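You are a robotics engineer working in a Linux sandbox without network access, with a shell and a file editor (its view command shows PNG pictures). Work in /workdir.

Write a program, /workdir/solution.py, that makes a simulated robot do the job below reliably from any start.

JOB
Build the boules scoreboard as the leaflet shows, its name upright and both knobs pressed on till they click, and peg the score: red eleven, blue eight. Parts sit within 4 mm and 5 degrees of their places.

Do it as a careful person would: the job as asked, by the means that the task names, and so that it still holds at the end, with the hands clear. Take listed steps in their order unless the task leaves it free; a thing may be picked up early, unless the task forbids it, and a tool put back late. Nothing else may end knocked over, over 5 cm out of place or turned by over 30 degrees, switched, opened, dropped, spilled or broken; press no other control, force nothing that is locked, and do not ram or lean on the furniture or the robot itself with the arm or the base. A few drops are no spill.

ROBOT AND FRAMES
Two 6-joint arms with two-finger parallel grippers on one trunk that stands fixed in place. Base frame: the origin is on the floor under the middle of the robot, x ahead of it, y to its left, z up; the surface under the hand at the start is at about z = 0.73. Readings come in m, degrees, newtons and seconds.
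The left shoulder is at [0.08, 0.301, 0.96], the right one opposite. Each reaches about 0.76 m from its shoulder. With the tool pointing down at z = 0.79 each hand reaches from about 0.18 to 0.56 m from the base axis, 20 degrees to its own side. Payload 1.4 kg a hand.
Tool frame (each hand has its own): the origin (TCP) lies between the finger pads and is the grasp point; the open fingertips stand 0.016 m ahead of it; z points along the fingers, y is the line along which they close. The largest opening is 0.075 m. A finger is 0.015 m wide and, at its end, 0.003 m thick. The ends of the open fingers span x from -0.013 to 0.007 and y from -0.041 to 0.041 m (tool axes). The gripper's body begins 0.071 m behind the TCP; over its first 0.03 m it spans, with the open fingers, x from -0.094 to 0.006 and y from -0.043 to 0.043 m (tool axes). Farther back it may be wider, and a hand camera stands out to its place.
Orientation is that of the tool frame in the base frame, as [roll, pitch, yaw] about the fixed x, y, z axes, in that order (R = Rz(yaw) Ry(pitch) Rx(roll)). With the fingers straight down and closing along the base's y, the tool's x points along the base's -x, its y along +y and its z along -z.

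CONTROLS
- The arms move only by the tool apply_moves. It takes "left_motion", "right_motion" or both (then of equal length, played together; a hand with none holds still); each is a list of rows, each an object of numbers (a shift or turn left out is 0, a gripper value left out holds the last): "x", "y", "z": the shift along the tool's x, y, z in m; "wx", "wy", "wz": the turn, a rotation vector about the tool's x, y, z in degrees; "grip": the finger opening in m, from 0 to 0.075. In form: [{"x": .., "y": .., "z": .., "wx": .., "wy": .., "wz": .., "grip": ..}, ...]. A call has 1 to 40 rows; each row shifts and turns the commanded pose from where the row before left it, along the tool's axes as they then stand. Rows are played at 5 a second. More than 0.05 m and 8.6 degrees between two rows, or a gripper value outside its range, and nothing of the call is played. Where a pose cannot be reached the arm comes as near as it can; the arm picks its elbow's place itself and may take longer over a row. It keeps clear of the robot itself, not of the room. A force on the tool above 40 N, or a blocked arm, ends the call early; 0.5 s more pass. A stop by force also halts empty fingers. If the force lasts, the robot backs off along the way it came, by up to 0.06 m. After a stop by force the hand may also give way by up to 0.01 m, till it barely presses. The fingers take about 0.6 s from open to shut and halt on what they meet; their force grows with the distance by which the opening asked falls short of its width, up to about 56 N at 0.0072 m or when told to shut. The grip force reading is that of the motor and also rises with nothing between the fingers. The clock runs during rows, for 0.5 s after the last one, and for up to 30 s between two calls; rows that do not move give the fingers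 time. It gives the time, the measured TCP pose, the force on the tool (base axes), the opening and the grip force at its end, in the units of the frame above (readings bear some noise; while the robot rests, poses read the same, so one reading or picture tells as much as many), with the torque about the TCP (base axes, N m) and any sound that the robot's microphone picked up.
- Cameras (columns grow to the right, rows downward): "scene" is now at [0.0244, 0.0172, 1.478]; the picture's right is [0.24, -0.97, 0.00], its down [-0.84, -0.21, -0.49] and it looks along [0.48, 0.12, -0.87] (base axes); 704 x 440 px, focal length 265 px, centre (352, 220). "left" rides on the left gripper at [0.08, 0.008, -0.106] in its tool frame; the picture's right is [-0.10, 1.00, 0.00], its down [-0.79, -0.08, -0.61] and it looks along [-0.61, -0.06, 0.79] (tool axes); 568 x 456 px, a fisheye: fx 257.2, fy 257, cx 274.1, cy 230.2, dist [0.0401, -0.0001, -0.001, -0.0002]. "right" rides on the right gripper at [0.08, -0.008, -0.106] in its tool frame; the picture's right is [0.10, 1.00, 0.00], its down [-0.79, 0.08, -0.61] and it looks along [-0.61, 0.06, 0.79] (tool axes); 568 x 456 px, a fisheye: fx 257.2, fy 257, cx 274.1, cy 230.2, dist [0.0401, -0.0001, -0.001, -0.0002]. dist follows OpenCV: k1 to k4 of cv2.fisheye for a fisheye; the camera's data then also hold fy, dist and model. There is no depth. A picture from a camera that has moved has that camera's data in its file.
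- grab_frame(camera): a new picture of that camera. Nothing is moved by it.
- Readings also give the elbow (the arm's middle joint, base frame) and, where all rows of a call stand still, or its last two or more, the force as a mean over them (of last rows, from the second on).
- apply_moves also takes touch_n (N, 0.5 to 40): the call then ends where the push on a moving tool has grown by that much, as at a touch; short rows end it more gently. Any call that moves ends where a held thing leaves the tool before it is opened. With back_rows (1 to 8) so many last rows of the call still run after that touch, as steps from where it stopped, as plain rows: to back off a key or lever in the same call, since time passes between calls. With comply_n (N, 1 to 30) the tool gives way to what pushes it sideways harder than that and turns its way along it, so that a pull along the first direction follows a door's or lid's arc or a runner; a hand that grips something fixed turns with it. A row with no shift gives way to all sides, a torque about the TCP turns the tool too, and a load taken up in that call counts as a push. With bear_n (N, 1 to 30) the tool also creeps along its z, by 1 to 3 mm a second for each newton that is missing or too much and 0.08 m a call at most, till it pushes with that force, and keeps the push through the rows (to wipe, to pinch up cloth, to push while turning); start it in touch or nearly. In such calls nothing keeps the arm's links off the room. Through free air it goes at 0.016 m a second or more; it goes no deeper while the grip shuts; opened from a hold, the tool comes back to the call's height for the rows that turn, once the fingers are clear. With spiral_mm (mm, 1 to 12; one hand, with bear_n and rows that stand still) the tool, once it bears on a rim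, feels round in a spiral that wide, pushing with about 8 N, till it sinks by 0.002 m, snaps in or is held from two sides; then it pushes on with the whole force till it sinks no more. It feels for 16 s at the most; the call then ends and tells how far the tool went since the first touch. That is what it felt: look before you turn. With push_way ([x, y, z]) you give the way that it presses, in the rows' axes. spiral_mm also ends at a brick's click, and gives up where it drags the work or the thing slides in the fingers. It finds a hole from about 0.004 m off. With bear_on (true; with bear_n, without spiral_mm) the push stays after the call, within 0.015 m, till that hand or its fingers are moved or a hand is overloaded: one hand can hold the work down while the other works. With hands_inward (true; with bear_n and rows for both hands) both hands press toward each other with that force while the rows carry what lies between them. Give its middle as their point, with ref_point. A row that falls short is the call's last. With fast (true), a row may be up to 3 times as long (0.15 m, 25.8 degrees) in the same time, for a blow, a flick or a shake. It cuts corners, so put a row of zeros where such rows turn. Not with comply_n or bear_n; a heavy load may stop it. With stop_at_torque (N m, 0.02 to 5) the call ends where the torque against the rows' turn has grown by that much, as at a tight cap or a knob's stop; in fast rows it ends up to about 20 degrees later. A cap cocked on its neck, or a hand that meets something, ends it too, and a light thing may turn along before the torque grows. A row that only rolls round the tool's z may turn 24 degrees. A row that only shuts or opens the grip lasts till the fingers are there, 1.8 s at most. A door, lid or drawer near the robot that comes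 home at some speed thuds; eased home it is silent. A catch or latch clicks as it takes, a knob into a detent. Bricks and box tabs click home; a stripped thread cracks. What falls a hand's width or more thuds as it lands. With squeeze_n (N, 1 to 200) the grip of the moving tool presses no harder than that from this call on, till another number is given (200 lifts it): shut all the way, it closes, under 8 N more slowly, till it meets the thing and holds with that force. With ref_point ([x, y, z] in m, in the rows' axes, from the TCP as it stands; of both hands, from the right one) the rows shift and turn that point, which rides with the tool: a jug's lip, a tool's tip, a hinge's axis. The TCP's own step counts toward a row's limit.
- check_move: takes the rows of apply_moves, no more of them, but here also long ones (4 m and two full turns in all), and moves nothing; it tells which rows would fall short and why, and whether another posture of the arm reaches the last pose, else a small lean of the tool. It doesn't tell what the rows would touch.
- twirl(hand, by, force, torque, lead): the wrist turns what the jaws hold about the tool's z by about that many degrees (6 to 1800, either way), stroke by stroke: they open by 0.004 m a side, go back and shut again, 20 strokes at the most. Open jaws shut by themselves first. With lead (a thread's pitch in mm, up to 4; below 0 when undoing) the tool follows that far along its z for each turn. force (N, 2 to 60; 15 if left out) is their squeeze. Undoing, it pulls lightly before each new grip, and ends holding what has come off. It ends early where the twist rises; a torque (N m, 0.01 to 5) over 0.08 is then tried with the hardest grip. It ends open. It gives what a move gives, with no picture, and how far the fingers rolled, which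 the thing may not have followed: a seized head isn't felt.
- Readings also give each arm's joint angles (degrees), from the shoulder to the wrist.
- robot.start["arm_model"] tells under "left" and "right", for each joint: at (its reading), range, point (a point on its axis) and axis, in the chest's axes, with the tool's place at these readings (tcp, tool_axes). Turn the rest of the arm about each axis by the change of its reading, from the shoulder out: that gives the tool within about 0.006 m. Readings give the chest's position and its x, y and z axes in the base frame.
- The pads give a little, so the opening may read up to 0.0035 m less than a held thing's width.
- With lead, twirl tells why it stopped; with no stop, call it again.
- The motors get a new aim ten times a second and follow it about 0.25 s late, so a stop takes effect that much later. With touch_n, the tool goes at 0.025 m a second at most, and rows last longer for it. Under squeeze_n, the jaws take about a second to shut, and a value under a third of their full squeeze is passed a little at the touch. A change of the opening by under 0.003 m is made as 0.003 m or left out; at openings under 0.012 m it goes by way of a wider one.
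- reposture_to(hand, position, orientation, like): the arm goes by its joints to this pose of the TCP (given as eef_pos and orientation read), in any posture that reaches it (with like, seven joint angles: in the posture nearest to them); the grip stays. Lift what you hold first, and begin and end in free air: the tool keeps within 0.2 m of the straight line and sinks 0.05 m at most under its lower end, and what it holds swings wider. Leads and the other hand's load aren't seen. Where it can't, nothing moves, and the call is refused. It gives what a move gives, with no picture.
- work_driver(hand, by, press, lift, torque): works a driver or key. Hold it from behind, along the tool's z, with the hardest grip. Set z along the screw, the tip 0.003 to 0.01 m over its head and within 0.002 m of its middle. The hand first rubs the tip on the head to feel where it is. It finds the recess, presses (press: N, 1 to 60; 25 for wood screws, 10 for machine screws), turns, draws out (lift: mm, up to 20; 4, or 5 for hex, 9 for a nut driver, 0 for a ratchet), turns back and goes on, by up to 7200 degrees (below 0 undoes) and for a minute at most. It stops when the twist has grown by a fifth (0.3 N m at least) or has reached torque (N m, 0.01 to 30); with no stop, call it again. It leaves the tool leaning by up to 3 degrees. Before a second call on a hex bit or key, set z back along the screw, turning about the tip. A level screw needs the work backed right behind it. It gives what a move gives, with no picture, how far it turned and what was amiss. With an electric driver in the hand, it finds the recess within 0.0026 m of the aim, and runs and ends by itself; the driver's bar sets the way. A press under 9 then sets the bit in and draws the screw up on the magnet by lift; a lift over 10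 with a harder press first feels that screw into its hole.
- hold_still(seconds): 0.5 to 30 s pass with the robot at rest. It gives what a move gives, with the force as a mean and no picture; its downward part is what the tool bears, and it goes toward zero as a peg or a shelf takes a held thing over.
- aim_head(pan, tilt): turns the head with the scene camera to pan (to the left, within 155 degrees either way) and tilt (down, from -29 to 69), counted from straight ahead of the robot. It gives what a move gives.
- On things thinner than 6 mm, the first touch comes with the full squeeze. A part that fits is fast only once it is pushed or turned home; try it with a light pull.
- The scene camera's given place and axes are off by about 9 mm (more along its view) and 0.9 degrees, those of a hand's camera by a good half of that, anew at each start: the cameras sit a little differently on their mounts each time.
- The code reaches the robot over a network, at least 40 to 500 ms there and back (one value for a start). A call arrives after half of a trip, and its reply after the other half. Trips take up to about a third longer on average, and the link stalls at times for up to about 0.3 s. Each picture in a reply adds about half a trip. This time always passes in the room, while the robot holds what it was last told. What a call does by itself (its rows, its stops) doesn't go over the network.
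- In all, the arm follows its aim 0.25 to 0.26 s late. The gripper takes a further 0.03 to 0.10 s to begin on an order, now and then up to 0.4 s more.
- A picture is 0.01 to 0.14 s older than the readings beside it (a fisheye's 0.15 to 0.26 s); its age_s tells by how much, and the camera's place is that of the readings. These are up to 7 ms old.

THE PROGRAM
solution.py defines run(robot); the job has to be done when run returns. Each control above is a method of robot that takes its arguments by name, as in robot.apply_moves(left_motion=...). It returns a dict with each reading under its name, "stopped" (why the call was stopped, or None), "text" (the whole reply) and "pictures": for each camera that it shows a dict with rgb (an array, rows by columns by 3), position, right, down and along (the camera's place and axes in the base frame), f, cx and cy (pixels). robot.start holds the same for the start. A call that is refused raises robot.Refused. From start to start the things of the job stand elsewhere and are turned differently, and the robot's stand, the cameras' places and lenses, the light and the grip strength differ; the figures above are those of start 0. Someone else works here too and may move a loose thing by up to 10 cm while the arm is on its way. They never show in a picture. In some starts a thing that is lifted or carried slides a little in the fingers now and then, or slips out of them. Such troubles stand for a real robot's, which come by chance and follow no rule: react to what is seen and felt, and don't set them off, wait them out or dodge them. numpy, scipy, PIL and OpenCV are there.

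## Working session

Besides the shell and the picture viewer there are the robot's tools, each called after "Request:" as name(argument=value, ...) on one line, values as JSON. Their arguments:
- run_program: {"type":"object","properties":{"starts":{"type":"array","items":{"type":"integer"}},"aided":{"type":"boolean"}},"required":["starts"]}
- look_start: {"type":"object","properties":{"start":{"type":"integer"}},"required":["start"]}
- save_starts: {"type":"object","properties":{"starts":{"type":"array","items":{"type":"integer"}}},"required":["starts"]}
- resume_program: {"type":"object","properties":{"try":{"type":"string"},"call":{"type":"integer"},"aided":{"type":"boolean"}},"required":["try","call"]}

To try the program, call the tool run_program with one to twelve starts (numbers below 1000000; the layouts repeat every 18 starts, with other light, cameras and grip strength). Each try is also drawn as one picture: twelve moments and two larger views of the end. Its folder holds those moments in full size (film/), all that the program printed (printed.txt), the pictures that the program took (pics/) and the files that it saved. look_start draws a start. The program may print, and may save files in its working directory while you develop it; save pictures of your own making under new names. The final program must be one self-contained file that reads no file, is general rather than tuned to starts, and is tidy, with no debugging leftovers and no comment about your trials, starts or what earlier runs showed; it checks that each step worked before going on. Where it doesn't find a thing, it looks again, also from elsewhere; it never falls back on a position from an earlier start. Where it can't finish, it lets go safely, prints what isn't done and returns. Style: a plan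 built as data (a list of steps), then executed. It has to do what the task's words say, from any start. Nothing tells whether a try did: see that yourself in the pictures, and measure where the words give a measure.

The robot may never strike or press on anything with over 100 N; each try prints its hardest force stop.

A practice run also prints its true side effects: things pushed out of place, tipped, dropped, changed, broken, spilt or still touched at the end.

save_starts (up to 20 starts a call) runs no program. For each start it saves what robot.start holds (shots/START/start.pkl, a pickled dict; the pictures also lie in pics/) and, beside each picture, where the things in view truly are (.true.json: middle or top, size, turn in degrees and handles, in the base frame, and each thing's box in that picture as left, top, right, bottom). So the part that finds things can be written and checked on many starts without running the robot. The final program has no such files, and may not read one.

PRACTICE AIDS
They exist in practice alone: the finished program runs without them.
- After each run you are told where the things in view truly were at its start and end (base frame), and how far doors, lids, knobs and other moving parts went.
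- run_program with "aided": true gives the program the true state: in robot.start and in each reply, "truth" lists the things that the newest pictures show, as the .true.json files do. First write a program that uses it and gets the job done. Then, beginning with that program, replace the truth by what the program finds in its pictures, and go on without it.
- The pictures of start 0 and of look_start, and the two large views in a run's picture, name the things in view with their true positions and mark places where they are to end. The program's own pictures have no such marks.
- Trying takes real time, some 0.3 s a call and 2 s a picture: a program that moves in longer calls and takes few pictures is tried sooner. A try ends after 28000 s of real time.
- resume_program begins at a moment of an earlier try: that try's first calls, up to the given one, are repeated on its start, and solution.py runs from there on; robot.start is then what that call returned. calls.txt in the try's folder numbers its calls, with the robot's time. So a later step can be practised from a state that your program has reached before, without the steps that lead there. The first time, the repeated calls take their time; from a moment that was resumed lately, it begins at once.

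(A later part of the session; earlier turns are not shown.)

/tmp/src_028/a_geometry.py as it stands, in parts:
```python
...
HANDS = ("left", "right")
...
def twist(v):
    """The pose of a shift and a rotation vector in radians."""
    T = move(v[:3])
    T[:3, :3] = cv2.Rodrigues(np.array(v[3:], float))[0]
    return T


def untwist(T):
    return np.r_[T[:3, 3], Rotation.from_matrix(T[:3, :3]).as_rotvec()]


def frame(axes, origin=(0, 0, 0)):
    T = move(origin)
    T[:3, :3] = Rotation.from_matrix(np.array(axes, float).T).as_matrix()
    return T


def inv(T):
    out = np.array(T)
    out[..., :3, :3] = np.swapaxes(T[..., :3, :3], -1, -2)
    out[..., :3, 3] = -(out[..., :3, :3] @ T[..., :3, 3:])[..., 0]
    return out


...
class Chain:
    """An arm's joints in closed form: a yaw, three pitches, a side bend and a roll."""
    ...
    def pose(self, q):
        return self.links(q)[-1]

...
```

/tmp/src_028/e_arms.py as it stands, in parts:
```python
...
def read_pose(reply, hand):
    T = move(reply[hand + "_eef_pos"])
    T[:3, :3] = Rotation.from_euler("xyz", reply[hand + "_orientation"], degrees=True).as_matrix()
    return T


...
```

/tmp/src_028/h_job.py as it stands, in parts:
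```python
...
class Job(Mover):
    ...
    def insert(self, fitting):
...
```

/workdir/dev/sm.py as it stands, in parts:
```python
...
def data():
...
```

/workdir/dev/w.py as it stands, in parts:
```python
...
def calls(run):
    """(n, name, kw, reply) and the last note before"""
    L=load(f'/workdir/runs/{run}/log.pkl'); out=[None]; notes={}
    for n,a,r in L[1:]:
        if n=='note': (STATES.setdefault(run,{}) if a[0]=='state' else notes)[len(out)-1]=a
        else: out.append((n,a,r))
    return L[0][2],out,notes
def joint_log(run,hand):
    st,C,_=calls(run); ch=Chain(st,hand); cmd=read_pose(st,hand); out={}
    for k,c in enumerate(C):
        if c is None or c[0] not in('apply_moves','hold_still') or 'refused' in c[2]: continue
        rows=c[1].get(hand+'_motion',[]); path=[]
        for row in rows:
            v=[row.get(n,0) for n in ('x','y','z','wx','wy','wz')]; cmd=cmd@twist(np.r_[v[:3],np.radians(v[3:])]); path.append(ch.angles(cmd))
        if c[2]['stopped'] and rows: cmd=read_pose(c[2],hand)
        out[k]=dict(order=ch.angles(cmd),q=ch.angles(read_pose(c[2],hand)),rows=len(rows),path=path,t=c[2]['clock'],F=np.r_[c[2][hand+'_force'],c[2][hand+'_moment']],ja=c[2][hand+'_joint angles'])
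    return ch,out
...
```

```bash
cd /workdir/dev && grep -l "approached as far" ../runs/*/trace.txt; grep -h "REPLY" ../runs/02[1-8]*/trace.txt | sed 's/^ *[0-9]* *[0-9]* *[0-9]* *//' | sed 's/[0-9.]\+/N/g' | cut -c1-150 | sort | uniq -c | sort -rn | head -30; python - <<'E'
from w import *
st,C,N=calls('028_start163')
print(C[1095][2]['text']); print(C[1096][2]['text']); print({k:v for k,v in C[1096][2].items() if k not in('text',)})
print(C[1096][1]['right_motion'][:4])
ch,J=joint_log('028_start163','right')
print(np.round(J[1088]['order'],1), np.round(J[1088]['q'],1))
print(np.round(J[1096]['path'][:6],1)); print(np.round(J[1096]['q'],1))
print(ch.low,ch.high)
E
sed -n '/^class Chain/,$p' ../src/a_geometry.py
```

```text
../runs/016_start22/trace.txt
../runs/016_start26/trace.txt
../runs/017_start42/trace.txt
../runs/019_start76/trace.txt
../runs/021_start112/trace.txt
../runs/028_start163/trace.txt
     86 REPLY None ['heard: snap']
     13 REPLY stopped in row N (left hand): the held thing left the tool; the commanded pose is now the measured one ['stopped in row N (left hand): the held 
      8 REPLY None ["left hand would fall short: row N, N (row N: the arm can't take that pose from this posture; short by N m and N degrees; another posture 
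      4 REPLY stopped in row N (right hand): the held thing left the tool; the commanded pose is now the measured one ['stopped in row N (right hand): the hel
      3 REPLY None ['heard: thud']
      2 REPLY stopped in row N (left hand): the force on the tool passed its limit at N N (the readings are from after the stop); the commanded pose is now th
      1 REPLY stopped in row N (right hand): the arm was blocked (hand on something outside); the commanded pose is now the measured one ['stopped in row N (r
      1 REPLY stopped in row N (left hand): the held thing left the tool; the commanded pose is now the measured one ['heard: thud', 'stopped in row N (left h
      1 REPLY stopped in row N (left hand): the force on the tool passed its limit at N N (the readings are from after the stop) (hand on the robot's body); t
      1 REPLY stopped in row N (left hand): the arm was blocked; the commanded pose is now the measured one ['stopped in row N (left hand): the arm was blocke
      1 REPLY None ['right hand out of reach, approached as far as the arm can: row N (row N: the arm is stretched; short by N m and N degrees)']
      1 REPLY None ["left hand would fall short: row N (row N: the arm can't take that pose from this posture; short by N m and N degrees; another posture of 
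      1 REPLY None ["left hand out of reach, approached as far as the arm can: row N (row N: the arm would meet the robot's body; short by N m and N degrees)"
every row is in reach
clock: 2096.1
left_eef_pos: [0.0933, 0.506, 0.9912]
left_orientation: [-179.8, 12.6, -99.9]
left_force: [1.1, 1.6, 1.2]
left_moment: [0.0, -0.03, -0.05]
left_finger_gap: 0.0289
left_gripper_force: 0.1
left_joint angles: [-81.0, -15.8, 0.0, 114.7, 68.5, 89.6, -0.9]
left_elbow: [0.052, 0.2491, 1.2141]
right_eef_pos: [0.432, 0.3278, 0.8532]
right_orientation: [145.2, 56.4, -173.2]
right_force: [-2.9, -4.7, 2.5]
right_moment: [0.07, -0.06, 0.0]
right_finger_gap: 0.0437
right_gripper_force: 0.1
right_joint angles: [60.6, 83.8, 0.0, 17.3, 16.6, 102.5, 27.2]
right_elbow: [0.199, -0.0539, 0.9879]
right hand out of reach, approached as far as the arm can: row 1 (row 1: the arm is stretched; short by 0.01 m and 0.0 degrees)
right joints allow a turn about the tool's z of: [90.0, 0.0]
chest position: [-0.0002, 0.0001, 0.96]
chest axes: [[1.0, 0.0, 0.0], [0.0, 1.0, 0.0], [0.0, 0.0, 1.0]]
head pan, tilt: [9.2, 60.6]
{'stopped': None, 'clock': 2096.1, 'left_eef_pos': [0.0933, 0.506, 0.9912], 'left_orientation': [-179.8, 12.6, -99.9], 'left_force': [1.1, 1.6, 1.2], 'left_moment': [0.0, -0.03, -0.05], 'left_finger_gap': 0.0289, 'left_gripper_force': 0.1, 'left_joint angles': [-81.0, -15.8, 0.0, 114.7, 68.5, 89.6, -0.9], 'left_elbow': [0.052, 0.2491, 1.2141], 'right_eef_pos': [0.432, 0.3278, 0.8532], 'right_orientation': [145.2, 56.4, -173.2], 'right_force': [-2.9, -4.7, 2.5], 'right_moment': [0.07, -0.06, 0.0], 'right_finger_gap': 0.0437, 'right_gripper_force': 0.1, 'right_joint angles': [60.6, 83.8, 0.0, 17.3, 16.6, 102.5, 27.2], 'right_elbow': [0.199, -0.0539, 0.9879], 'right hand out of reach, approached as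 far as the arm can': 'row 1 (row 1: the arm is stretched; short by 0.01 m and 0.0 degrees)', "right joints allow a turn about the tool's z of": [90.0, 0.0], 'chest position': [-0.0002, 0.0001, 0.96], 'chest axes': [[1.0, 0.0, 0.0], [0.0, 1.0, 0.0], [0.0, 0.0, 1.0]], 'head pan, tilt': [9.2, 60.6], 'pictures': {}}
[{'x': -0.018360513344796492, 'y': 0.008446334925913235, 'z': -0.004811785681876492, 'wx': -0.577021111896752, 'wy': -0.8283353957588323, 'wz': -0.16493361319188568}, {'x': -0.01292313858051164, 'y': -0.0007937569944439504, 'z': -0.005078331801728342, 'wx': 0.03379020661441565, 'wy': -0.46780080431094023, 'wz': 0.16321467793094374}, {'x': -0.01703284177770059, 'y': 0.00531538580155505, 'z': -0.00986816036732744, 'wx': -0.44589558664743517, 'wy': -0.5623820498873453, 'wz': -0.035474350481720346}, {'x': -0.021829716365466267, 'y': 0.006572169065148292, 'z': -0.013428701961972177, 'wx': -0.5767507090599465, 'wy': -0.7361271318337986, 'wz': -0.05268436899532393}]
[ 60.8  79.8  31.3   9.5 102.4  27.3] [ 60.7  83.3  22.9  13.9 102.5  27.2]
[[ 60.8  81.7  23.7  14.2 102.2  26.9]
 [ 60.3  80.1  24.3  14.7 102.1  26.8]
 [ 60.2  77.6  25.4  15.4 101.8  26.5]
 [ 60.1  74.3  26.7  16.4 101.5  26.2]
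 [ 59.9  70.4  28.3  17.6 101.2  25.9]
 [ 59.8  66.3  30.   18.8 100.8  25.5]]
[  60.6   85.6 -300.    18.4  102.4   27.2]
[-148.  -88.    2.  -88.    2. -118.] [173. 118. 175.  88. 178. 118.]
class Chain:
    """An arm's joints in closed form: a yaw, three pitches, a side bend and a roll."""
    JOINTS = [0, 1, 3, 4, 5, 6]
    LEVEL = np.array([0.0, 0.0, 90.0, 0.0, 90.0, 0.0])
    AHEAD = frame([-Z, Y, X])

    def __init__(self, start, hand):
        model = start["arm_model"][hand]
        self.low, self.high = np.array(model["range"])[self.JOINTS].T
        chest = frame(start["chest axes"], start["chest position"])
        T, points = chest, []
        for joint, level in zip(self.JOINTS, self.LEVEL):
            point = np.array(model["point"][joint])
            points.append(apply(T, point))
            T = T @ move(point) @ turn(unit(model["axis"][joint]), level - model["at"][joint]) @ move(-point)
        wrist = np.array([points[4][0], points[0][1], points[5][2]])
        self.side = math.copysign(1, model["axis"][0][2])
        self.base = np.array([points[0][0], points[0][1], points[1][2]])
        self.stub = points[1][0] - points[0][0]
        self.upper = points[2][2] - points[1][2]
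        self.fore = norm(points[3] - points[2])
        self.crook = math.degrees(math.asin((points[3][2] - points[2][2]) / self.fore))
        self.neck = wrist[0] - points[3][0]
        self.tool = self.AHEAD[:3, :3].T @ (apply(T, model["tcp"]) - wrist)

    def links(self, q):
        """Frames at the shoulder, elbow, forearm's end and wrist, and the tool's pose."""
        q = np.moveaxis(np.asarray(q, float) - self.LEVEL, -1, 0)
        shoulder = move(self.base) @ turn(Z, self.side * q[0]) @ shift(self.stub) @ turn(Y, q[1])
        elbow = shoulder @ shift(z=self.upper) @ turn(Y, q[2] - self.crook)
        end = elbow @ shift(self.fore) @ turn(Y, q[3] + self.crook)
        wrist = end @ shift(self.neck) @ turn(Z, -self.side * q[4])
        return shoulder, elbow, end, wrist, wrist @ turn(X, self.side * q[5]) @ self.AHEAD @ move(self.tool)

    def pose(self, q):
        return self.links(q)[-1]

    def jacobian(self, q):
        """The tool's shift and turn (radians) for one degree at each joint."""
        shoulder, elbow, end, wrist, tool = self.links(q)
        axes = np.array([self.side * Z, shoulder[:3, 1], elbow[:3, 1], end[:3, 1],
                         -self.side * wrist[:3, 2], self.side * wrist[:3, 0]])
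        points = np.array([self.base] + [T[:3, 3] for T in (shoulder, elbow, end, wrist, wrist)])
        return np.radians(np.vstack([np.cross(axes, tool[:3, 3] - points).T, axes.T]))

    def angles(self, T):
        """Joint angles for poses of the tool; the elbow is far out of its range where the arm is too short."""
        wrist = apply(T, -self.tool) - self.base
        yaw = heading(wrist)
        M = turn(Z, -yaw) @ T @ inv(self.AHEAD)
        pitch = np.arctan2(-M[..., 2, 0], M[..., 0, 0])
        bend = np.degrees(np.arcsin(np.clip(M[..., 1, 0], -1, 1)))
        roll = np.degrees(np.arctan2(-M[..., 1, 2], M[..., 1, 1]))
        out = np.hypot(wrist[..., 0], wrist[..., 1]) - self.stub - self.neck * np.cos(pitch)
        up = wrist[..., 2] + self.neck * np.sin(pitch)
        c = (out ** 2 + up ** 2 - self.upper ** 2 - self.fore ** 2) / (2 * self.upper * self.fore)
        fold = np.arccos(np.clip(c, -1, 1))
        shoulder = np.degrees(np.arctan2(out, up) - np.arctan2(self.fore * np.sin(fold), self.upper + self.fore * np.cos(fold)))
        elbow = np.degrees(fold) + self.crook
        return np.stack([self.side * yaw, shoulder, np.where(c < 1, elbow, -300 * c),
                         wrap(np.degrees(pitch) - shoulder - elbow + 90), 90 - self.side * bend, self.side * roll], -1)

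    def slack(self, q):
        """Degrees to the nearest joint limit; a stretched elbow and a hard side bend count as limits."""
        low = np.maximum(self.low, [-110, -60, self.crook + 12, -90, 18, -180])
        high = np.minimum(self.high, [110, 110, 180, 90, 162, 180])
        return np.minimum(q - low, high - q).min(-1)

    def can_follow(self, path):
        """Whether a path of joint angles keeps within the joints' ranges, and has no jumps."""
        within = (path > self.low - 1) & (path < self.high + 1) & (path[:, 2:3] > self.crook + 3)
        return within.all() and (np.abs(np.diff(path, axis=0)) < 20).all()
```

```bash
cd /workdir/dev && python - <<'E'
from w import *
for run in ('028_start163',):
  for hand in HANDS:
    ch,J=joint_log(run,hand)
    print(hand,ch.crook)
    out=[]
    for k,j in J.items():
        if j['rows']>8:
            d=(ch.pose(j['q'])-ch.pose(j['order']))[:3,3]*1e3
            out.append((k,np.round(j['q'][:3]),np.round(j['q']-j['order'],1),np.round(d,1)))
    for o in out[::(2 if hand=='right' else 12)]: print(*o)
E
```

```text
left 13.760362655993932
2 [ 30. -15. 115.] [-0.6  0.2 -0.3  0.3 -0.   0.1] [0.9 1.5 0.7]
68 [-29.  60.  57.] [ 0.2  1.3 -0.2 -0.2 -0.   0.3] [ -0.9  -2.5 -10.1]
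137 [-18.  70.  44.] [ 0.1  1.  -0.4  0.4 -0.1  0. ] [-2.7 -2.4 -6.4]
205 [-29.  62.  56.] [ 0.   0.2 -0.2 -0.  -0.1  0.2] [ 0.9 -0.2 -0.5]
270 [ -3.  23. 145.] [ 0.1  0.9 -0.1  0.6  0.5 -0.1] [-1.8  0.  -7.8]
325 [14.  9. 68.] [ 0.5  1.8  1.1  2.7  0.5 -1.3] [  4.9  -3.8 -35.7]
364 [12. 25. 73.] [ 0.3  2.2 -0.8  1.9 -1.  -0.1] [ -2.   -4.6 -16. ]
408 [ 21.  18. 149.] [-0.1  0.2 -0.6  0.6  0.1 -0.2] [ 2.  -0.   0.1]
456 [17. 23. 82.] [ 0.1  1.1  0.1 -0.  -0.4 -0.1] [-0.3 -1.8 -9. ]
575 [ 1. 29. 63.] [ 0.   1.7 -1.1  0.6 -0.2 -0. ] [ 2.6 -1.1 -8.6]
653 [ 40.  42. 100.] [-0.2 -0.5 -1.3  1.5  0.   0.3] [ 4.3 -1.3  8.3]
707 [  0.  24. 144.] [ 0.3 -1.3 -0.7 -0.3 -0.3  0.2] [ 9.6 -2.7 12.4]
765 [-22.  64.  72.] [ 0.1 -1.   0.3  0.5  0.7  0. ] [-0.2  0.1  5.3]
813 [ -2.  19. 151.] [-0.2 -1.3  0.4  1.6  0.3  0.1] [-3.7  2.3  0.1]
882 [-27.  64.  58.] [ 0.2 -0.8  0.3 -0.3  0.7 -0.2] [ 0.6 -0.   2.9]
945 [ 40.  43. 115.] [-0.2  0.8  0.5 -0.7  0.4 -0.4] [-1.6  3.8 -4.1]
1008 [-15.  27. 151.] [ 0.1  0.4 -0.1  0.2  0.2 -0.2] [ 0.1 -0.3 -3.3]
right 13.767730282342905
6 [ 35. -15. 114.] [-0.1  0.8 -0.9  0.2  0.1  0.7] [2.6 1.9 1.5]
14 [ -1. -14. 110.] [-0.3 -0.2  0.5  0.2 -0.2  0.3] [-3.  -0.8 -2.6]
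33 [-77. -15. 115.] [ 0.1  0.3 -0.2  0.2 -0.1 -0.4] [ 0.6  0.2 -0.1]
164 [47. 72. 31.] [-0.2  0.8 -3.   1.7 -0.2 -0. ] [3.4 1.2 7.9]
198 [-77. -15. 115.] [ 0.2  0.1 -0.3 -0.1 -0.1 -0. ] [ 1.2 -1.2  0.6]
265 [ 52.  42. 120.] [ 0.1 -0.9  0.2  1.1  0.2 -0.4] [-1.3 -0.6  2.7]
299 [-76. -15. 115.] [ 0.4  0.1  0.8 -0.7  0.  -0.1] [ 1.2  0.3 -3.7]
331 [36. 41. 74.] [-0.1 -0.9  0.9 -0.   0.4  0.7] [-1.2 -3.1  2.5]
393 [-76. -14. 115.] [ 0.3  0.4 -0.3 -0.3 -0.1 -0.3] [ 1.4 -2.2 -0.3]
425 [30. 49. 40.] [-0.  -0.1 -0.7  0.3  0.7  0.7] [ 1.6 -1.5  3.7]
468 [14. 56. 70.] [ 0.1  0.5 -0.5  0.  -0.1  0.3] [ 0.6  1.6 -2.2]
474 [14. 56. 71.] [ 0.1  0.3 -0.9  0.6 -0.1  0.2] [1.5 1.4 1.1]
493 [29. 55. 74.] [ 0.2  0.6 -0.3  0.  -0.   0.4] [-1.1  1.1 -3.4]
504 [-76. -15. 115.] [ 0.3 -0.2 -0.   0.2  0.2  0.3] [0.3 0.7 0.6]
540 [41. 52. 45.] [-0.2 -0.1 -1.   0.7  0.6  0.5] [ 2.8 -2.8  6.2]
582 [-77. -16. 115.] [ 0.1 -0.5  0.4 -0.2 -0.  -0. ] [ 0.1  1.2 -0.3]
608 [33. 34. 71.] [-0.3  0.4 -1.1  1.   0.2  0.1] [ 3.4 -2.6  0.8]
650 [-76. -16. 116.] [ 0.6 -0.3  0.6 -0.4 -0.2  0.8] [ 2.6  1.3 -1.6]
678 [ 57.  49. 104.] [-0.3 -0.1 -1.1  1.5  0.3  0.7] [ 4.5 -0.2  2.6]
719 [-76. -15. 115.] [ 0.4 -0.1  0.3 -0.3 -0.   0.3] [ 1.6  0.5 -1.1]
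749 [60. 53. 81.] [-0.6  0.1 -1.5  2.  -0.5 -0.3] [ 6.  -1.1  3.2]
783 [-76. -15. 115.] [0.8 0.  0.1 0.1 0.4 1. ] [ 2.2  1.3 -0.5]
817 [30. 70. 34.] [-0.4  0.8 -2.9  1.6  0.4 -0. ] [ 6.5 -2.5  6.3]
863 [56. 32. 92.] [-0.8  1.8 -1.7  0.8 -0.6  0.4] [ 8.   0.5 -8.5]
877 [ 8. 18. 74.] [-0.2  1.6 -1.4 -0.3  0.4  0.5] [ 8.  -1.1 -2.8]
992 [ 8. 39. 74.] [-0.3 -0.4  0.3  0.2  0.4  0.2] [-0.2 -4.3  1. ]
1046 [63. 42. 64.] [-0.8  0.4 -1.9  0.6 -0.7  0.6] [6.5 1.2 6. ]
1088 [61. 83. 23.] [-0.1  3.5 -8.4  4.4  0.1 -0.1] [4.2 3.9 7.3]
1098 [ 19.  45. 145.] [0. 0. 0. 0. 0. 0.] [0. 0. 0.]
```

```bash
cd /workdir/dev && grep -H "approached as far" ../runs/*/trace.txt | cut -c1-260; python - <<'E'
from w import *
for run in ('016_start22','016_start26','017_start42','019_start76','021_start112'):
    st,C,N=calls(run)
    for k,c in enumerate(C):
        if c and c[0]=='apply_moves' and 'approached as far' in c[2].get('text',''):
            hand=[h for h in HANDS if h+'_motion' in c[1]][0]
            ch,J=joint_log(run,hand)
            ks=sorted(J); i=ks.index(k)
            print(run,k,hand,len(c[1][hand+'_motion']),'rows, dt',J[k]['t']-J[ks[i-1]]['t'])
            for kk in ks[i-1:i+6]:
                print('  ',kk,J[kk]['rows'],np.round(J[kk]['q']-J[kk]['order'],1),np.round((ch.pose(J[kk]['q'])-ch.pose(J[kk]['order']))[:3,3]*1e3))
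E
sed -n '/def rows/,/^LOOSE/p' ../src/e_arms.py
```

```text
../runs/016_start22/trace.txt: 332  908 1508       REPLY None ["left hand out of reach, approached as far as the arm can: row 6 (row 6: the arm would meet the robot's body; short by 0.006 m and 1.0 degrees)"]
../runs/016_start22/trace.txt: 337  915 1514       REPLY None ["left hand out of reach, approached as far as the arm can: row 7 (row 7: the arm would meet the robot's body; short by 0.015 m and 2.0 degrees)"]
../runs/016_start22/trace.txt: 353  984 1570      REPLY None ["left hand out of reach, approached as far as the arm can: row 17 (row 17: the arm would meet the robot's body; short by 0.007 m and 2.0 degrees)"]
../runs/016_start26/trace.txt: 300  873 1434       REPLY None ["right hand out of reach, approached as far as the arm can: row 3 (row 3: the arm would meet the robot's body; short by 0.007 m and 0.0 degrees)"]
../runs/017_start42/trace.txt: 346 1020 1510       REPLY None ["right hand out of reach, approached as far as the arm can: row 2 (row 2: the arm would meet the robot's body; short by 0.003 m and 0.0 degrees)"]
../runs/019_start76/trace.txt: 381 1038 1493       REPLY None ["left hand out of reach, approached as far as the arm can: row 3 (row 3: the arm would meet the robot's body; short by 0.005 m and 1.0 degrees)"]
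../runs/019_start76/trace.txt: 383 1041 1495      REPLY None ["left hand out of reach, approached as far as the arm can: row 1 (row 1: the arm would meet the robot's body; short by 0.02 m and 1.0 degrees)"]
../runs/019_start76/trace.txt: 385 1043 1497      REPLY None ["left hand out of reach, approached as far as the arm can: row 1 (row 1: the arm would meet the robot's body; short by 0.019 m and 1.0 degrees)"]
../runs/019_start76/trace.txt: 386 1055 1516      REPLY None ["left hand out of reach, approached as far as the arm can: row 1 (row 1: the arm would meet the robot's body; short by 0.014 m and 2.0 degrees)"]
../runs/019_start76/trace.txt: 552 1575 2093      REPLY None ["left hand out of reach, approached as far as the arm can: row 20 (row 20: the arm would meet the robot's body; short by 0.003 m and 0.0 degrees)"]
../runs/019_start76/trace.txt: 554 1578 2095      REPLY None ["left hand out of reach, approached as far as the arm can: row 1 (row 1: the arm would meet the robot's body; short by 0.02 m and 2.0 degrees)"]
../runs/019_start76/trace.txt: 556 1582 2100      REPLY None ["left hand out of reach, approached as far as the arm can: row 1 (row 1: the arm would meet the robot's body; short by 0.015 m and 3.0 degrees)"]
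../runs/019_start76/trace.txt: 558 1587 2108      REPLY None ["left hand out of reach, approached as far as the arm can: row 1 (row 1: the arm would meet the robot's body; short by 0.02 m and 2.0 degrees)"]
../runs/021_start112/trace.txt: 786 1874 2575     REPLY None ["left hand out of reach, approached as far as the arm can: row 17 (row 17: the arm would meet the robot's body; short by 0.003 m and 0.0 degrees)"]
../runs/028_start163/trace.txt:1096 2096 3344    REPLY None ['right hand out of reach, approached as far as the arm can: row 1 (row 1: the arm is stretched; short by 0.01 m and 0.0 degrees)']
016_start22 332 left 19 rows, dt 2.800000000000068
   330 0 [-0.7 -0.5 -0.1  0.3  0.3 -0.4] [6. 2. 4.]
   332 19 [-0.6 -0.6  0.   0.9  0.1  0.2] [4. 4. 5.]
   333 1 [-0.6 -0.7  0.2  0.8  0.   0.2] [4. 4. 5.]
   334 4 [ 0.3  2.9 -0.   1.4  1.4  0.5] [ -7.  14. -25.]
   335 0 [0.3 2.8 0.1 1.2 1.4 0.6] [ -7.  14. -25.]
   337 21 [-1.5  1.3  1.1  1.1  0.8  0.3] [  7.  19. -16.]
   338 40 [ 5.6  0.7 -5.2  4.7  7.9  0.6] [ -1. -12.  21.]
016_start22 337 left 21 rows, dt 3.0
   335 0 [0.3 2.8 0.1 1.2 1.4 0.6] [ -7.  14. -25.]
   337 21 [-1.5  1.3  1.1  1.1  0.8  0.3] [  7.  19. -16.]
   338 40 [ 5.6  0.7 -5.2  4.7  7.9  0.6] [ -1. -12.  21.]
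   339 26 [ 1.6 -5.2 -4.9  4.9  3.3  1.1] [-5. -1. 35.]
   340 0 [ 1.6 -5.2 -4.9  4.9  3.3  1.1] [-5. -1. 35.]
   341 0 [ 1.5 -5.2 -4.9  4.9  3.3  1.1] [-5. -1. 35.]
   342 0 [ 1.5 -5.2 -4.9  4.9  3.3  1.1] [-5. -1. 35.]
016_start22 353 left 17 rows, dt 4.2999999999999545
   352 1 [ 0.3  1.9  0.3  3.5  2.8 -0.3] [ -8.  14. -23.]
   353 17 [-0.8 -0.4  3.   1.6  1.8  2.9] [  1.  26. -11.]
   354 1 [-0.8 -0.5  3.2  1.4  1.8  2.9] [  1.  26. -11.]
   355 40 [-0.2 -0.7  4.8  0.2  2.   2.6] [ -6.  18. -17.]
   356 8 [-0.5 -1.7  6.4 -0.7  2.2  2.2] [ -5.  24. -17.]
   357 0 [-0.5 -1.6  6.4 -0.6  2.3  2.1] [ -6.  25. -18.]
   359 0 [-0.5 -1.5  6.2 -0.5  2.2  2.1] [ -6.  25. -18.]
016_start26 300 right 4 rows, dt 1.400000000000091
   299 17 [-0.2  0.2 -0.  -0.1 -0.2 -0.1] [ 1. -0. -1.]
   300 4 [-1.3 -1.  -1.3  2.8 -0.7 -2. ] [11. -1. 15.]
   301 40 [-0.7  2.7 -3.3  0.7 -1.1 -1.1] [12. -1.  3.]
   302 33 [ 2.7  1.9 -2.1  0.2  0.4  1.9] [11. -7.  4.]
   303 0 [ 2.7  1.9 -2.1  0.2  0.4  1.9] [11. -7.  4.]
   304 0 [ 2.7  1.9 -2.1  0.2  0.4  1.9] [11. -7.  4.]
   305 0 [ 2.7  1.9 -2.1  0.2  0.4  1.9] [11. -7.  4.]
017_start42 346 right 2 rows, dt 1.2999999999999545
   345 2 [-1.2 -0.6 -1.2  0.6 -0.5 -0.3] [11.  3. 10.]
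   346 2 [-1.7 -0.9 -1.2  1.3 -0.7 -0.3] [13.  1. 13.]
   347 40 [-0.3  1.1 -1.1  0.2 -0.6  0.2] [ 4.  0. -1.]
   348 36 [-0.3  0.  -0.4  0.4  0.1  0.3] [-1.  0.  2.]
   349 0 [-0.3  0.  -0.4  0.4  0.   0.2] [-1.  0.  2.]
   350 0 [-0.3 -0.  -0.3  0.4  0.   0.2] [-1.  0.  1.]
   351 0 [-0.3 -0.  -0.3  0.4  0.   0.2] [-1.  0.  1.]
019_start76 381 left 16 rows, dt 1.400000000000091
   380 17 [-0.8  0.2 -0.5 -0.4  1.3 -0.5] [12.  0.  0.]
   381 16 [-1.   0.4 -0.5 -0.3  2.  -0.3] [15.  3. -1.]
   382 1 [-1.   0.4 -0.4 -0.4  1.9 -0.3] [15.  3. -1.]
   383 2 [-1.3  6.3 -4.6 -1.6  3.  -0.5] [ 23.  -4. -33.]
   384 1 [-1.3  6.3 -4.5 -1.6  3.  -0.5] [ 23.  -4. -34.]
   385 2 [-1.6 11.6 -7.1 -3.8  4.  -0.7] [ 31. -10. -66.]
   386 40 [ 71.3  49.2 -12.1 -22.7   2.9  -4.7] [-219. -479. -313.]
019_start76 383 left 2 rows, dt 1.0
   382 1 [-1.   0.4 -0.4 -0.4  1.9 -0.3] [15.  3. -1.]
   383 2 [-1.3  6.3 -4.6 -1.6  3.  -0.5] [ 23.  -4. -33.]
   384 1 [-1.3  6.3 -4.5 -1.6  3.  -0.5] [ 23.  -4. -34.]
   385 2 [-1.6 11.6 -7.1 -3.8  4.  -0.7] [ 31. -10. -66.]
   386 40 [ 71.3  49.2 -12.1 -22.7   2.9  -4.7] [-219. -479. -313.]
   387 1 [ 71.3  49.2 -12.1 -22.7   2.9  -4.7] [-219. -479. -313.]
   388 40 [ 78.1  49.8 -13.  -21.6   7.5   1.7] [-229. -477. -322.]
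019_start76 385 left 2 rows, dt 1.099999999999909
   384 1 [-1.3  6.3 -4.5 -1.6  3.  -0.5] [ 23.  -4. -34.]
   385 2 [-1.6 11.6 -7.1 -3.8  4.  -0.7] [ 31. -10. -66.]
   386 40 [ 71.3  49.2 -12.1 -22.7   2.9  -4.7] [-219. -479. -313.]
   387 1 [ 71.3  49.2 -12.1 -22.7   2.9  -4.7] [-219. -479. -313.]
   388 40 [ 78.1  49.8 -13.  -21.6   7.5   1.7] [-229. -477. -322.]
   389 1 [ 78.1  49.9 -13.1 -21.5   7.6   1.4] [-229. -477. -322.]
   390 0 [ 78.1  49.8 -12.9 -21.7   7.6   1.5] [-229. -477. -322.]
019_start76 386 left 40 rows, dt 12.100000000000136
   385 2 [-1.6 11.6 -7.1 -3.8  4.  -0.7] [ 31. -10. -66.]
   386 40 [ 71.3  49.2 -12.1 -22.7   2.9  -4.7] [-219. -479. -313.]
   387 1 [ 71.3  49.2 -12.1 -22.7   2.9  -4.7] [-219. -479. -313.]
   388 40 [ 78.1  49.8 -13.  -21.6   7.5   1.7] [-229. -477. -322.]
   389 1 [ 78.1  49.9 -13.1 -21.5   7.6   1.4] [-229. -477. -322.]
   390 0 [ 78.1  49.8 -12.9 -21.7   7.6   1.5] [-229. -477. -322.]
   392 20 [ 77.2  52.  -16.  -19.7   7.    1.2] [-239. -478. -329.]
019_start76 552 left 23 rows, dt 4.900000000000091
   551 40 [110.2  -4.7 424.7 -60.5  36.8   9. ] [ 200. -562. -216.]
   552 23 [ 74.   59.2  -3.7 -46.6   4.8  -3.4] [  21. -441. -237.]
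   553 1 [ 74.1  59.3  -3.7 -46.5   4.9  -3.4] [  21. -441. -237.]
   554 2 [ 70.8  61.1 -11.4 -42.8   2.3  -3.4] [  31. -430. -204.]
   555 1 [ 70.8  61.1 -11.4 -42.8   2.3  -3.4] [  31. -430. -204.]
   556 2 [ 72.9  58.6 -13.1 -43.6   6.7  -1.7] [  39. -426. -179.]
   557 1 [ 72.9  58.6 -13.  -43.8   6.8  -1.7] [  39. -426. -179.]
019_start76 554 left 2 rows, dt 1.099999999999909
   553 1 [ 74.1  59.3  -3.7 -46.5   4.9  -3.4] [  21. -441. -237.]
   554 2 [ 70.8  61.1 -11.4 -42.8   2.3  -3.4] [  31. -430. -204.]
   555 1 [ 70.8  61.1 -11.4 -42.8   2.3  -3.4] [  31. -430. -204.]
   556 2 [ 72.9  58.6 -13.1 -43.6   6.7  -1.7] [  39. -426. -179.]
   557 1 [ 72.9  58.6 -13.  -43.8   6.8  -1.7] [  39. -426. -179.]
   558 2 [ 69.6  60.4 -20.2 -40.6   4.6  -2.1] [  53. -415. -149.]
   559 1 [ 69.6  60.5 -20.2 -40.6   4.6  -2.1] [  53. -415. -149.]
019_start76 556 left 2 rows, dt 1.0
   555 1 [ 70.8  61.1 -11.4 -42.8   2.3  -3.4] [  31. -430. -204.]
   556 2 [ 72.9  58.6 -13.1 -43.6   6.7  -1.7] [  39. -426. -179.]
   557 1 [ 72.9  58.6 -13.  -43.8   6.8  -1.7] [  39. -426. -179.]
   558 2 [ 69.6  60.4 -20.2 -40.6   4.6  -2.1] [  53. -415. -149.]
   559 1 [ 69.6  60.5 -20.2 -40.6   4.6  -2.1] [  53. -415. -149.]
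   560 16 [ 77.6  51.4 -47.9  -0.1   3.8   8.1] [  48. -426. -164.]
   561 0 [ 77.6  51.3 -47.7  -0.2   3.8   8.1] [  47. -426. -164.]
019_start76 558 left 2 rows, dt 1.0
   557 1 [ 72.9  58.6 -13.  -43.8   6.8  -1.7] [  39. -426. -179.]
   558 2 [ 69.6  60.4 -20.2 -40.6   4.6  -2.1] [  53. -415. -149.]
   559 1 [ 69.6  60.5 -20.2 -40.6   4.6  -2.1] [  53. -415. -149.]
   560 16 [ 77.6  51.4 -47.9  -0.1   3.8   8.1] [  48. -426. -164.]
   561 0 [ 77.6  51.3 -47.7  -0.2   3.8   8.1] [  47. -426. -164.]
   563 20 [ 77.7  52.3 -49.    0.6   3.7   8. ] [  43. -432. -167.]
   564 20 [ 78.1  51.9 -47.2  -0.4   4.2   8.2] [  43. -447. -171.]
021_start112 786 left 17 rows, dt 12.099999999999909
   781 0 [ 0.2  0.4 -1.9  2.2  0.3  0.5] [ 2. -1.  5.]
   786 17 [ 1.2 -3.3 -0.7  0.8  1.9  2. ] [11.  2.  9.]
   788 0 [ 1.1 -3.2 -0.8  0.9  1.7  1.8] [11.  2.  9.]
   789 0 [ 1.1 -3.2 -0.8  0.9  1.7  1.8] [11.  2.  9.]
   794 28 [-1.   1.6 -2.   2.2 -0.6 -0.1] [2. 1. 1.]
   796 0 [-0.9  1.7 -2.1  2.2 -0.5  0. ] [2. 1. 2.]
   797 0 [-0.9  1.7 -2.1  2.2 -0.5 -0. ] [2. 1. 2.]
    def rows(self, orders):
        """Rows for commands, with the command that each one leads to; long steps are split."""
        rows, last = [], self.order
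        for order in np.clip(orders, self.chain.low + 0.3, self.chain.high - 0.3):
            distance, degrees = apart(self.chain.pose(last), self.chain.pose(order))
            for q in np.linspace(last, order, 2 + int(max(distance / 0.046, degrees / 8)))[1:]:
                step, last = untwist(inv(self.chain.pose(last)) @ self.chain.pose(q)), q
                rows.append((dict(zip(("x", "y", "z", "wx", "wy", "wz"), np.r_[step[:3], np.degrees(step[3:])].tolist())), q))
        return rows


# ---------------------------------------------------------------- the table as it is known

LOOSE = spread((12, 12, 0.2), (0.1, 0.1, 12))
```

```bash
cd /workdir/dev && cat > /tmp/off.py <<'E'
import sys; sys.path.insert(0,'/workdir/dev')
from w import *
for run in sorted(glob.glob('/workdir/runs/028_*'))[:12]:
  run=os.path.basename(run); st,C,_=calls(run)
  for hand in HANDS:
    ch=Chain(st,hand); start=read_pose(st,hand); rel=np.eye(4); data=[]
    for k,c in enumerate(C):
        if c is None or c[0]!='apply_moves' or 'refused' in c[2]: continue
        rows=c[1].get(hand+'_motion',[])
        for row in rows:
            v=[row.get(n,0) for n in ('x','y','z','wx','wy','wz')]; rel=rel@twist(np.r_[v[:3],np.radians(v[3:])])
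        if c[2]['stopped']: break
        if len(rows)>12 and c[2][hand+'_gripper_force']<3: data.append((rel,read_pose(c[2],hand),k))
    R=np.array([d[0] for d in data]); M=np.array([d[1] for d in data])
    def res(x):
        P=start@twist(x)@R
        e=np.array([untwist(inv(p)@m) for p,m in zip(P,M)]); return (e*[1e3,1e3,1e3,300,300,300]).ravel()
    from scipy.optimize import least_squares
    s=least_squares(res,np.zeros(6),loss='soft_l1',f_scale=2)
    ex=untwist(inv(start)@frame([-X,Y,-Z],start[:3,3]))
    print(run,hand,len(data),'fit',np.round(s.x[:3]*1e3,1),np.round(np.degrees(s.x[3:]),2),'exact',np.round(np.degrees(ex[3:]),2),'rms pos',np.round(np.sqrt((res(np.zeros(6)).reshape(-1,6)[:,:3]**2).sum(1).mean()),1),np.round(np.sqrt((res(s.x).reshape(-1,6)[:,:3]**2).sum(1).mean()),1))
E
python /tmp/off.py; cat build.sh; ls; cat x5.py | head -60
```

```text
028_start163 left 76 fit [-1.  -0.5 -0.1] [ 0.03  0.2  -0.  ] exact [0.1 0.3 0. ] rms pos 3.9 3.8
028_start163 right 46 fit [-2.  -0.  -1.2] [-0.22 -0.04  0.16] exact [-0.6 -0.2  0.3] rms pos 82.9 83.1
028_start164 left 19 fit [ 0.8 -0.2 -0.5] [ 0.05 -0.09  0.07] exact [-0.4 -0.2 -0.3] rms pos 2.7 2.5
028_start164 right 11 fit [-0.8 -0.9 -0.8] [-0.26 -0.01 -0.06] exact [ 0.4 -0.1  0.1] rms pos 3.9 3.3
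028_start165 left 63 fit [ 1.8 -1.8  1.5] [-0.18 -0.02 -0.  ] exact [-0.6 -0.1 -0.2] rms pos 4.5 3.8
028_start165 right 40 fit [-1.  -0.4 -0.7] [ 0.01  0.18 -0.17] exact [-0.8  0.2 -0.2] rms pos 3.6 3.5
028_start166 left 57 fit [-1.8  0.  -1.6] [ 0.15  0.03 -0.06] exact [-0.1  0.9  0.1] rms pos 4.1 3.2
028_start166 right 48 fit [ 0.1 -0.2  0.6] [-0.17  0.06 -0.01] exact [ 0.3  0.  -0. ] rms pos 3.4 3.1
028_start167 left 66 fit [ 1.3 -0.3  3.5] [-0.21 -0.   -0.21] exact [ 0.2  0.  -0.6] rms pos 5.3 3.6
028_start167 right 40 fit [-0.1 -2.9 -0.9] [-0.24  0.09 -0.13] exact [ 0.2 -0.2  0.2] rms pos 5.7 4.4
028_start169 left 55 fit [-0.5  0.8 -0.9] [-0.08  0.12  0.11] exact [-0.5  0.1 -0.1] rms pos 3.9 3.5
028_start169 right 53 fit [-0.9 -0.6  0.7] [-0.13  0.18 -0.17] exact [-0.9 -0.  -0.1] rms pos 4.2 4.0
028_start170 left 56 fit [-1.4  1.1  2.7] [ 0.35  0.27 -0.02] exact [-0.7  0.4  0.1] rms pos 5.2 3.7
028_start170 right 47 fit [-1.2 -0.9 -0.5] [-0.12 -0.12 -0.06] exact [0.2 0.9 0.1] rms pos 4.5 3.9
028_start171 left 43 fit [-0.2 -0.4 -0.2] [ 0.15 -0.06  0.12] exact [-0.7 -0.1 -0.2] rms pos 3.7 3.2
028_start171 right 52 fit [ 0.4 -2.   0.5] [-0.07  0.1  -0.09] exact [0.5 0.3 0.1] rms pos 4.1 3.5
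028_start173 left 54 fit [1.3 0.2 0.3] [-0.08 -0.12  0.09] exact [-0.3  0.2 -0. ] rms pos 3.3 3.0
028_start173 right 53 fit [ 0.1 -1.3  0.7] [-0.01 -0.08  0.08] exact [-0.7 -0.4 -0.1] rms pos 4.0 3.5
028_start175 left 52 fit [-0.7  0.6 -0.8] [-0.02 -0.05 -0.12] exact [ 0.2  0.3 -0.2] rms pos 3.5 3.1
028_start175 right 36 fit [ 0.7 -1.   1.2] [ 0.03  0.08 -0.09] exact [0.4 0.1 0. ] rms pos 3.2 2.7
028_start176 left 75 fit [-0.  -0.1 -2.3] [-0.15  0.14  0.01] exact [ 0.6 -0.2  0.2] rms pos 3.9 3.7
028_start176 right 46 fit [-1.2 -1.5  0.3] [-0.08 -0.15 -0.08] exact [-0.3 -0.3 -0.1] rms pos 4.4 3.8
028_start179 left 9 fit [ 0.3  0.3 -0.1] [ 0.06  0.24 -0.05] exact [-0.4 -0.1 -0.1] rms pos 2.8 2.4
028_start179 right 8 fit [ 0.  -0.7  0.2] [0.1  0.15 0.  ] exact [ 0.5 -0.   0. ] rms pos 3.2 3.0
#!/bin/bash
cd /workdir
if [ -n "$1" ]; then cat src/[a-z]_*.py dev/trace.py dev/$1.py > solution.py; else cat src/[a-z]_*.py > solution.py; fi
python -c "import solution" && rm -rf __pycache__
C004.pkl
allstarts.pkl
an2.py
ba.py
ba004.pkl
build.sh
c.py
cam.py
dv.py
dv2.py
ex1.py
ex2.py
exlib.py
f
faces.py
fake.py
fall.py
fing.pkl
fing.py
flip.py
fo.py
fr.py
hb.py
hb.sh
hb2.py
hb3.py
hb4.py
hs.py
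inh.py
k.py
k1.py
k2.py
k3.py
kb.py
kb0.py
kin.py
layouts.pkl
lib.py
logwrap.py
mk.py
mklay.py
mont.py
nm.py
off.py
pg.py
q.py
s.py
selfmap.py
shape.py
site_t.py
sites.py
slides.py
slips.py
sm.py
sm2.py
src_t.py
stat.pkl
survey.py
t.py
t1.py
t10.py
t11.py
t12.py
t13.py
t2.py
t3.py
t4.py
t5.py
t6.py
t7.py
t8.py
t9.py
tr
trace.py
tt.py
u1.py
u10.py
u11.py
u12.py
u13.py
u14.py
u15.py
u2.py
u3.py
u4.py
u5.py
u6.py
u7.py
u8.py
u9.py
v.py
w.py
w0.py
x1.py
x2.py
x3.py
x4.py
x5.py

def experiment(robot):
    job = Job(World(robot)); w = job.world; jack = w.things['jack']
    job.survey()
    while not job.knows_all(): job.find()
    job.table = Table(w); job.table.site = w.things['foot'].pose
    merit = World.merit
    for k in range(3):
        World.merit = merit if k else lambda s, b: -5 if b.name == 'holder' and any(a.load and a.tool.pose[2, 3] > 0.787 for a in s.arms) else merit(s, b)
        try:
            while not job.knows_all(): job.find()
            job.bring('jack', aside=True); say('DONE'); break
        except Trouble as e: say('TROUBLE', e); print(e)
    job.stand_down()
```

```bash
cd /workdir/dev && N=4 S=200 python c.py 40 163:790,794,809,820,825,997,1002:fpeg && sed -n '/def speaks_for/,$p' ../src/d_world.py
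```

```text
    def speaks_for(self, body, pose):
        """The merit of one of the poses in which a thing looks much the same; for the bar, by how well its name reads."""
        if body.kind is not KINDS["bar"]:
            fit = self.match(body, pose, self.doubt(body) + spread(1, 1))
            return fit.merit if fit and fit.length > 25 else 0.0
        side = -np.sign(apply(inv(pose), self.camera.pose[:3, 3])[1])
        x, z = np.meshgrid(span(45, 0.5), BAR_HEIGHT / 2 - span(11, 0.5))
        face = apply(pose, np.dstack([side * x, np.full(x.shape, -12 * side), z]) * MM)
        if self.sees(face[::4, ::4].reshape(-1, 3), [body]).mean() < 0.7:
            return 0.0
        ink = -strokes(sample(self.picture.tone, self.pixels(face))[..., 0], 0.8)
        return 20 * max(cv2.matchTemplate(ink, lettering(), cv2.TM_CCOEFF_NORMED).max() - 0.25, 0)

    def coupling(self, body):
        """How the filter's errors shift a body against the camera."""
        return adjoint(inv(body.pose)) @ (body.jacobian() - self.camera.jacobian())

    def doubt(self, body):
        G = self.coupling(body)
        return G @ self.world.kalman.P @ G.T

    def fit(self, body, extra=0.0):
        return self.match(body, body.pose, self.doubt(body) + extra)
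```

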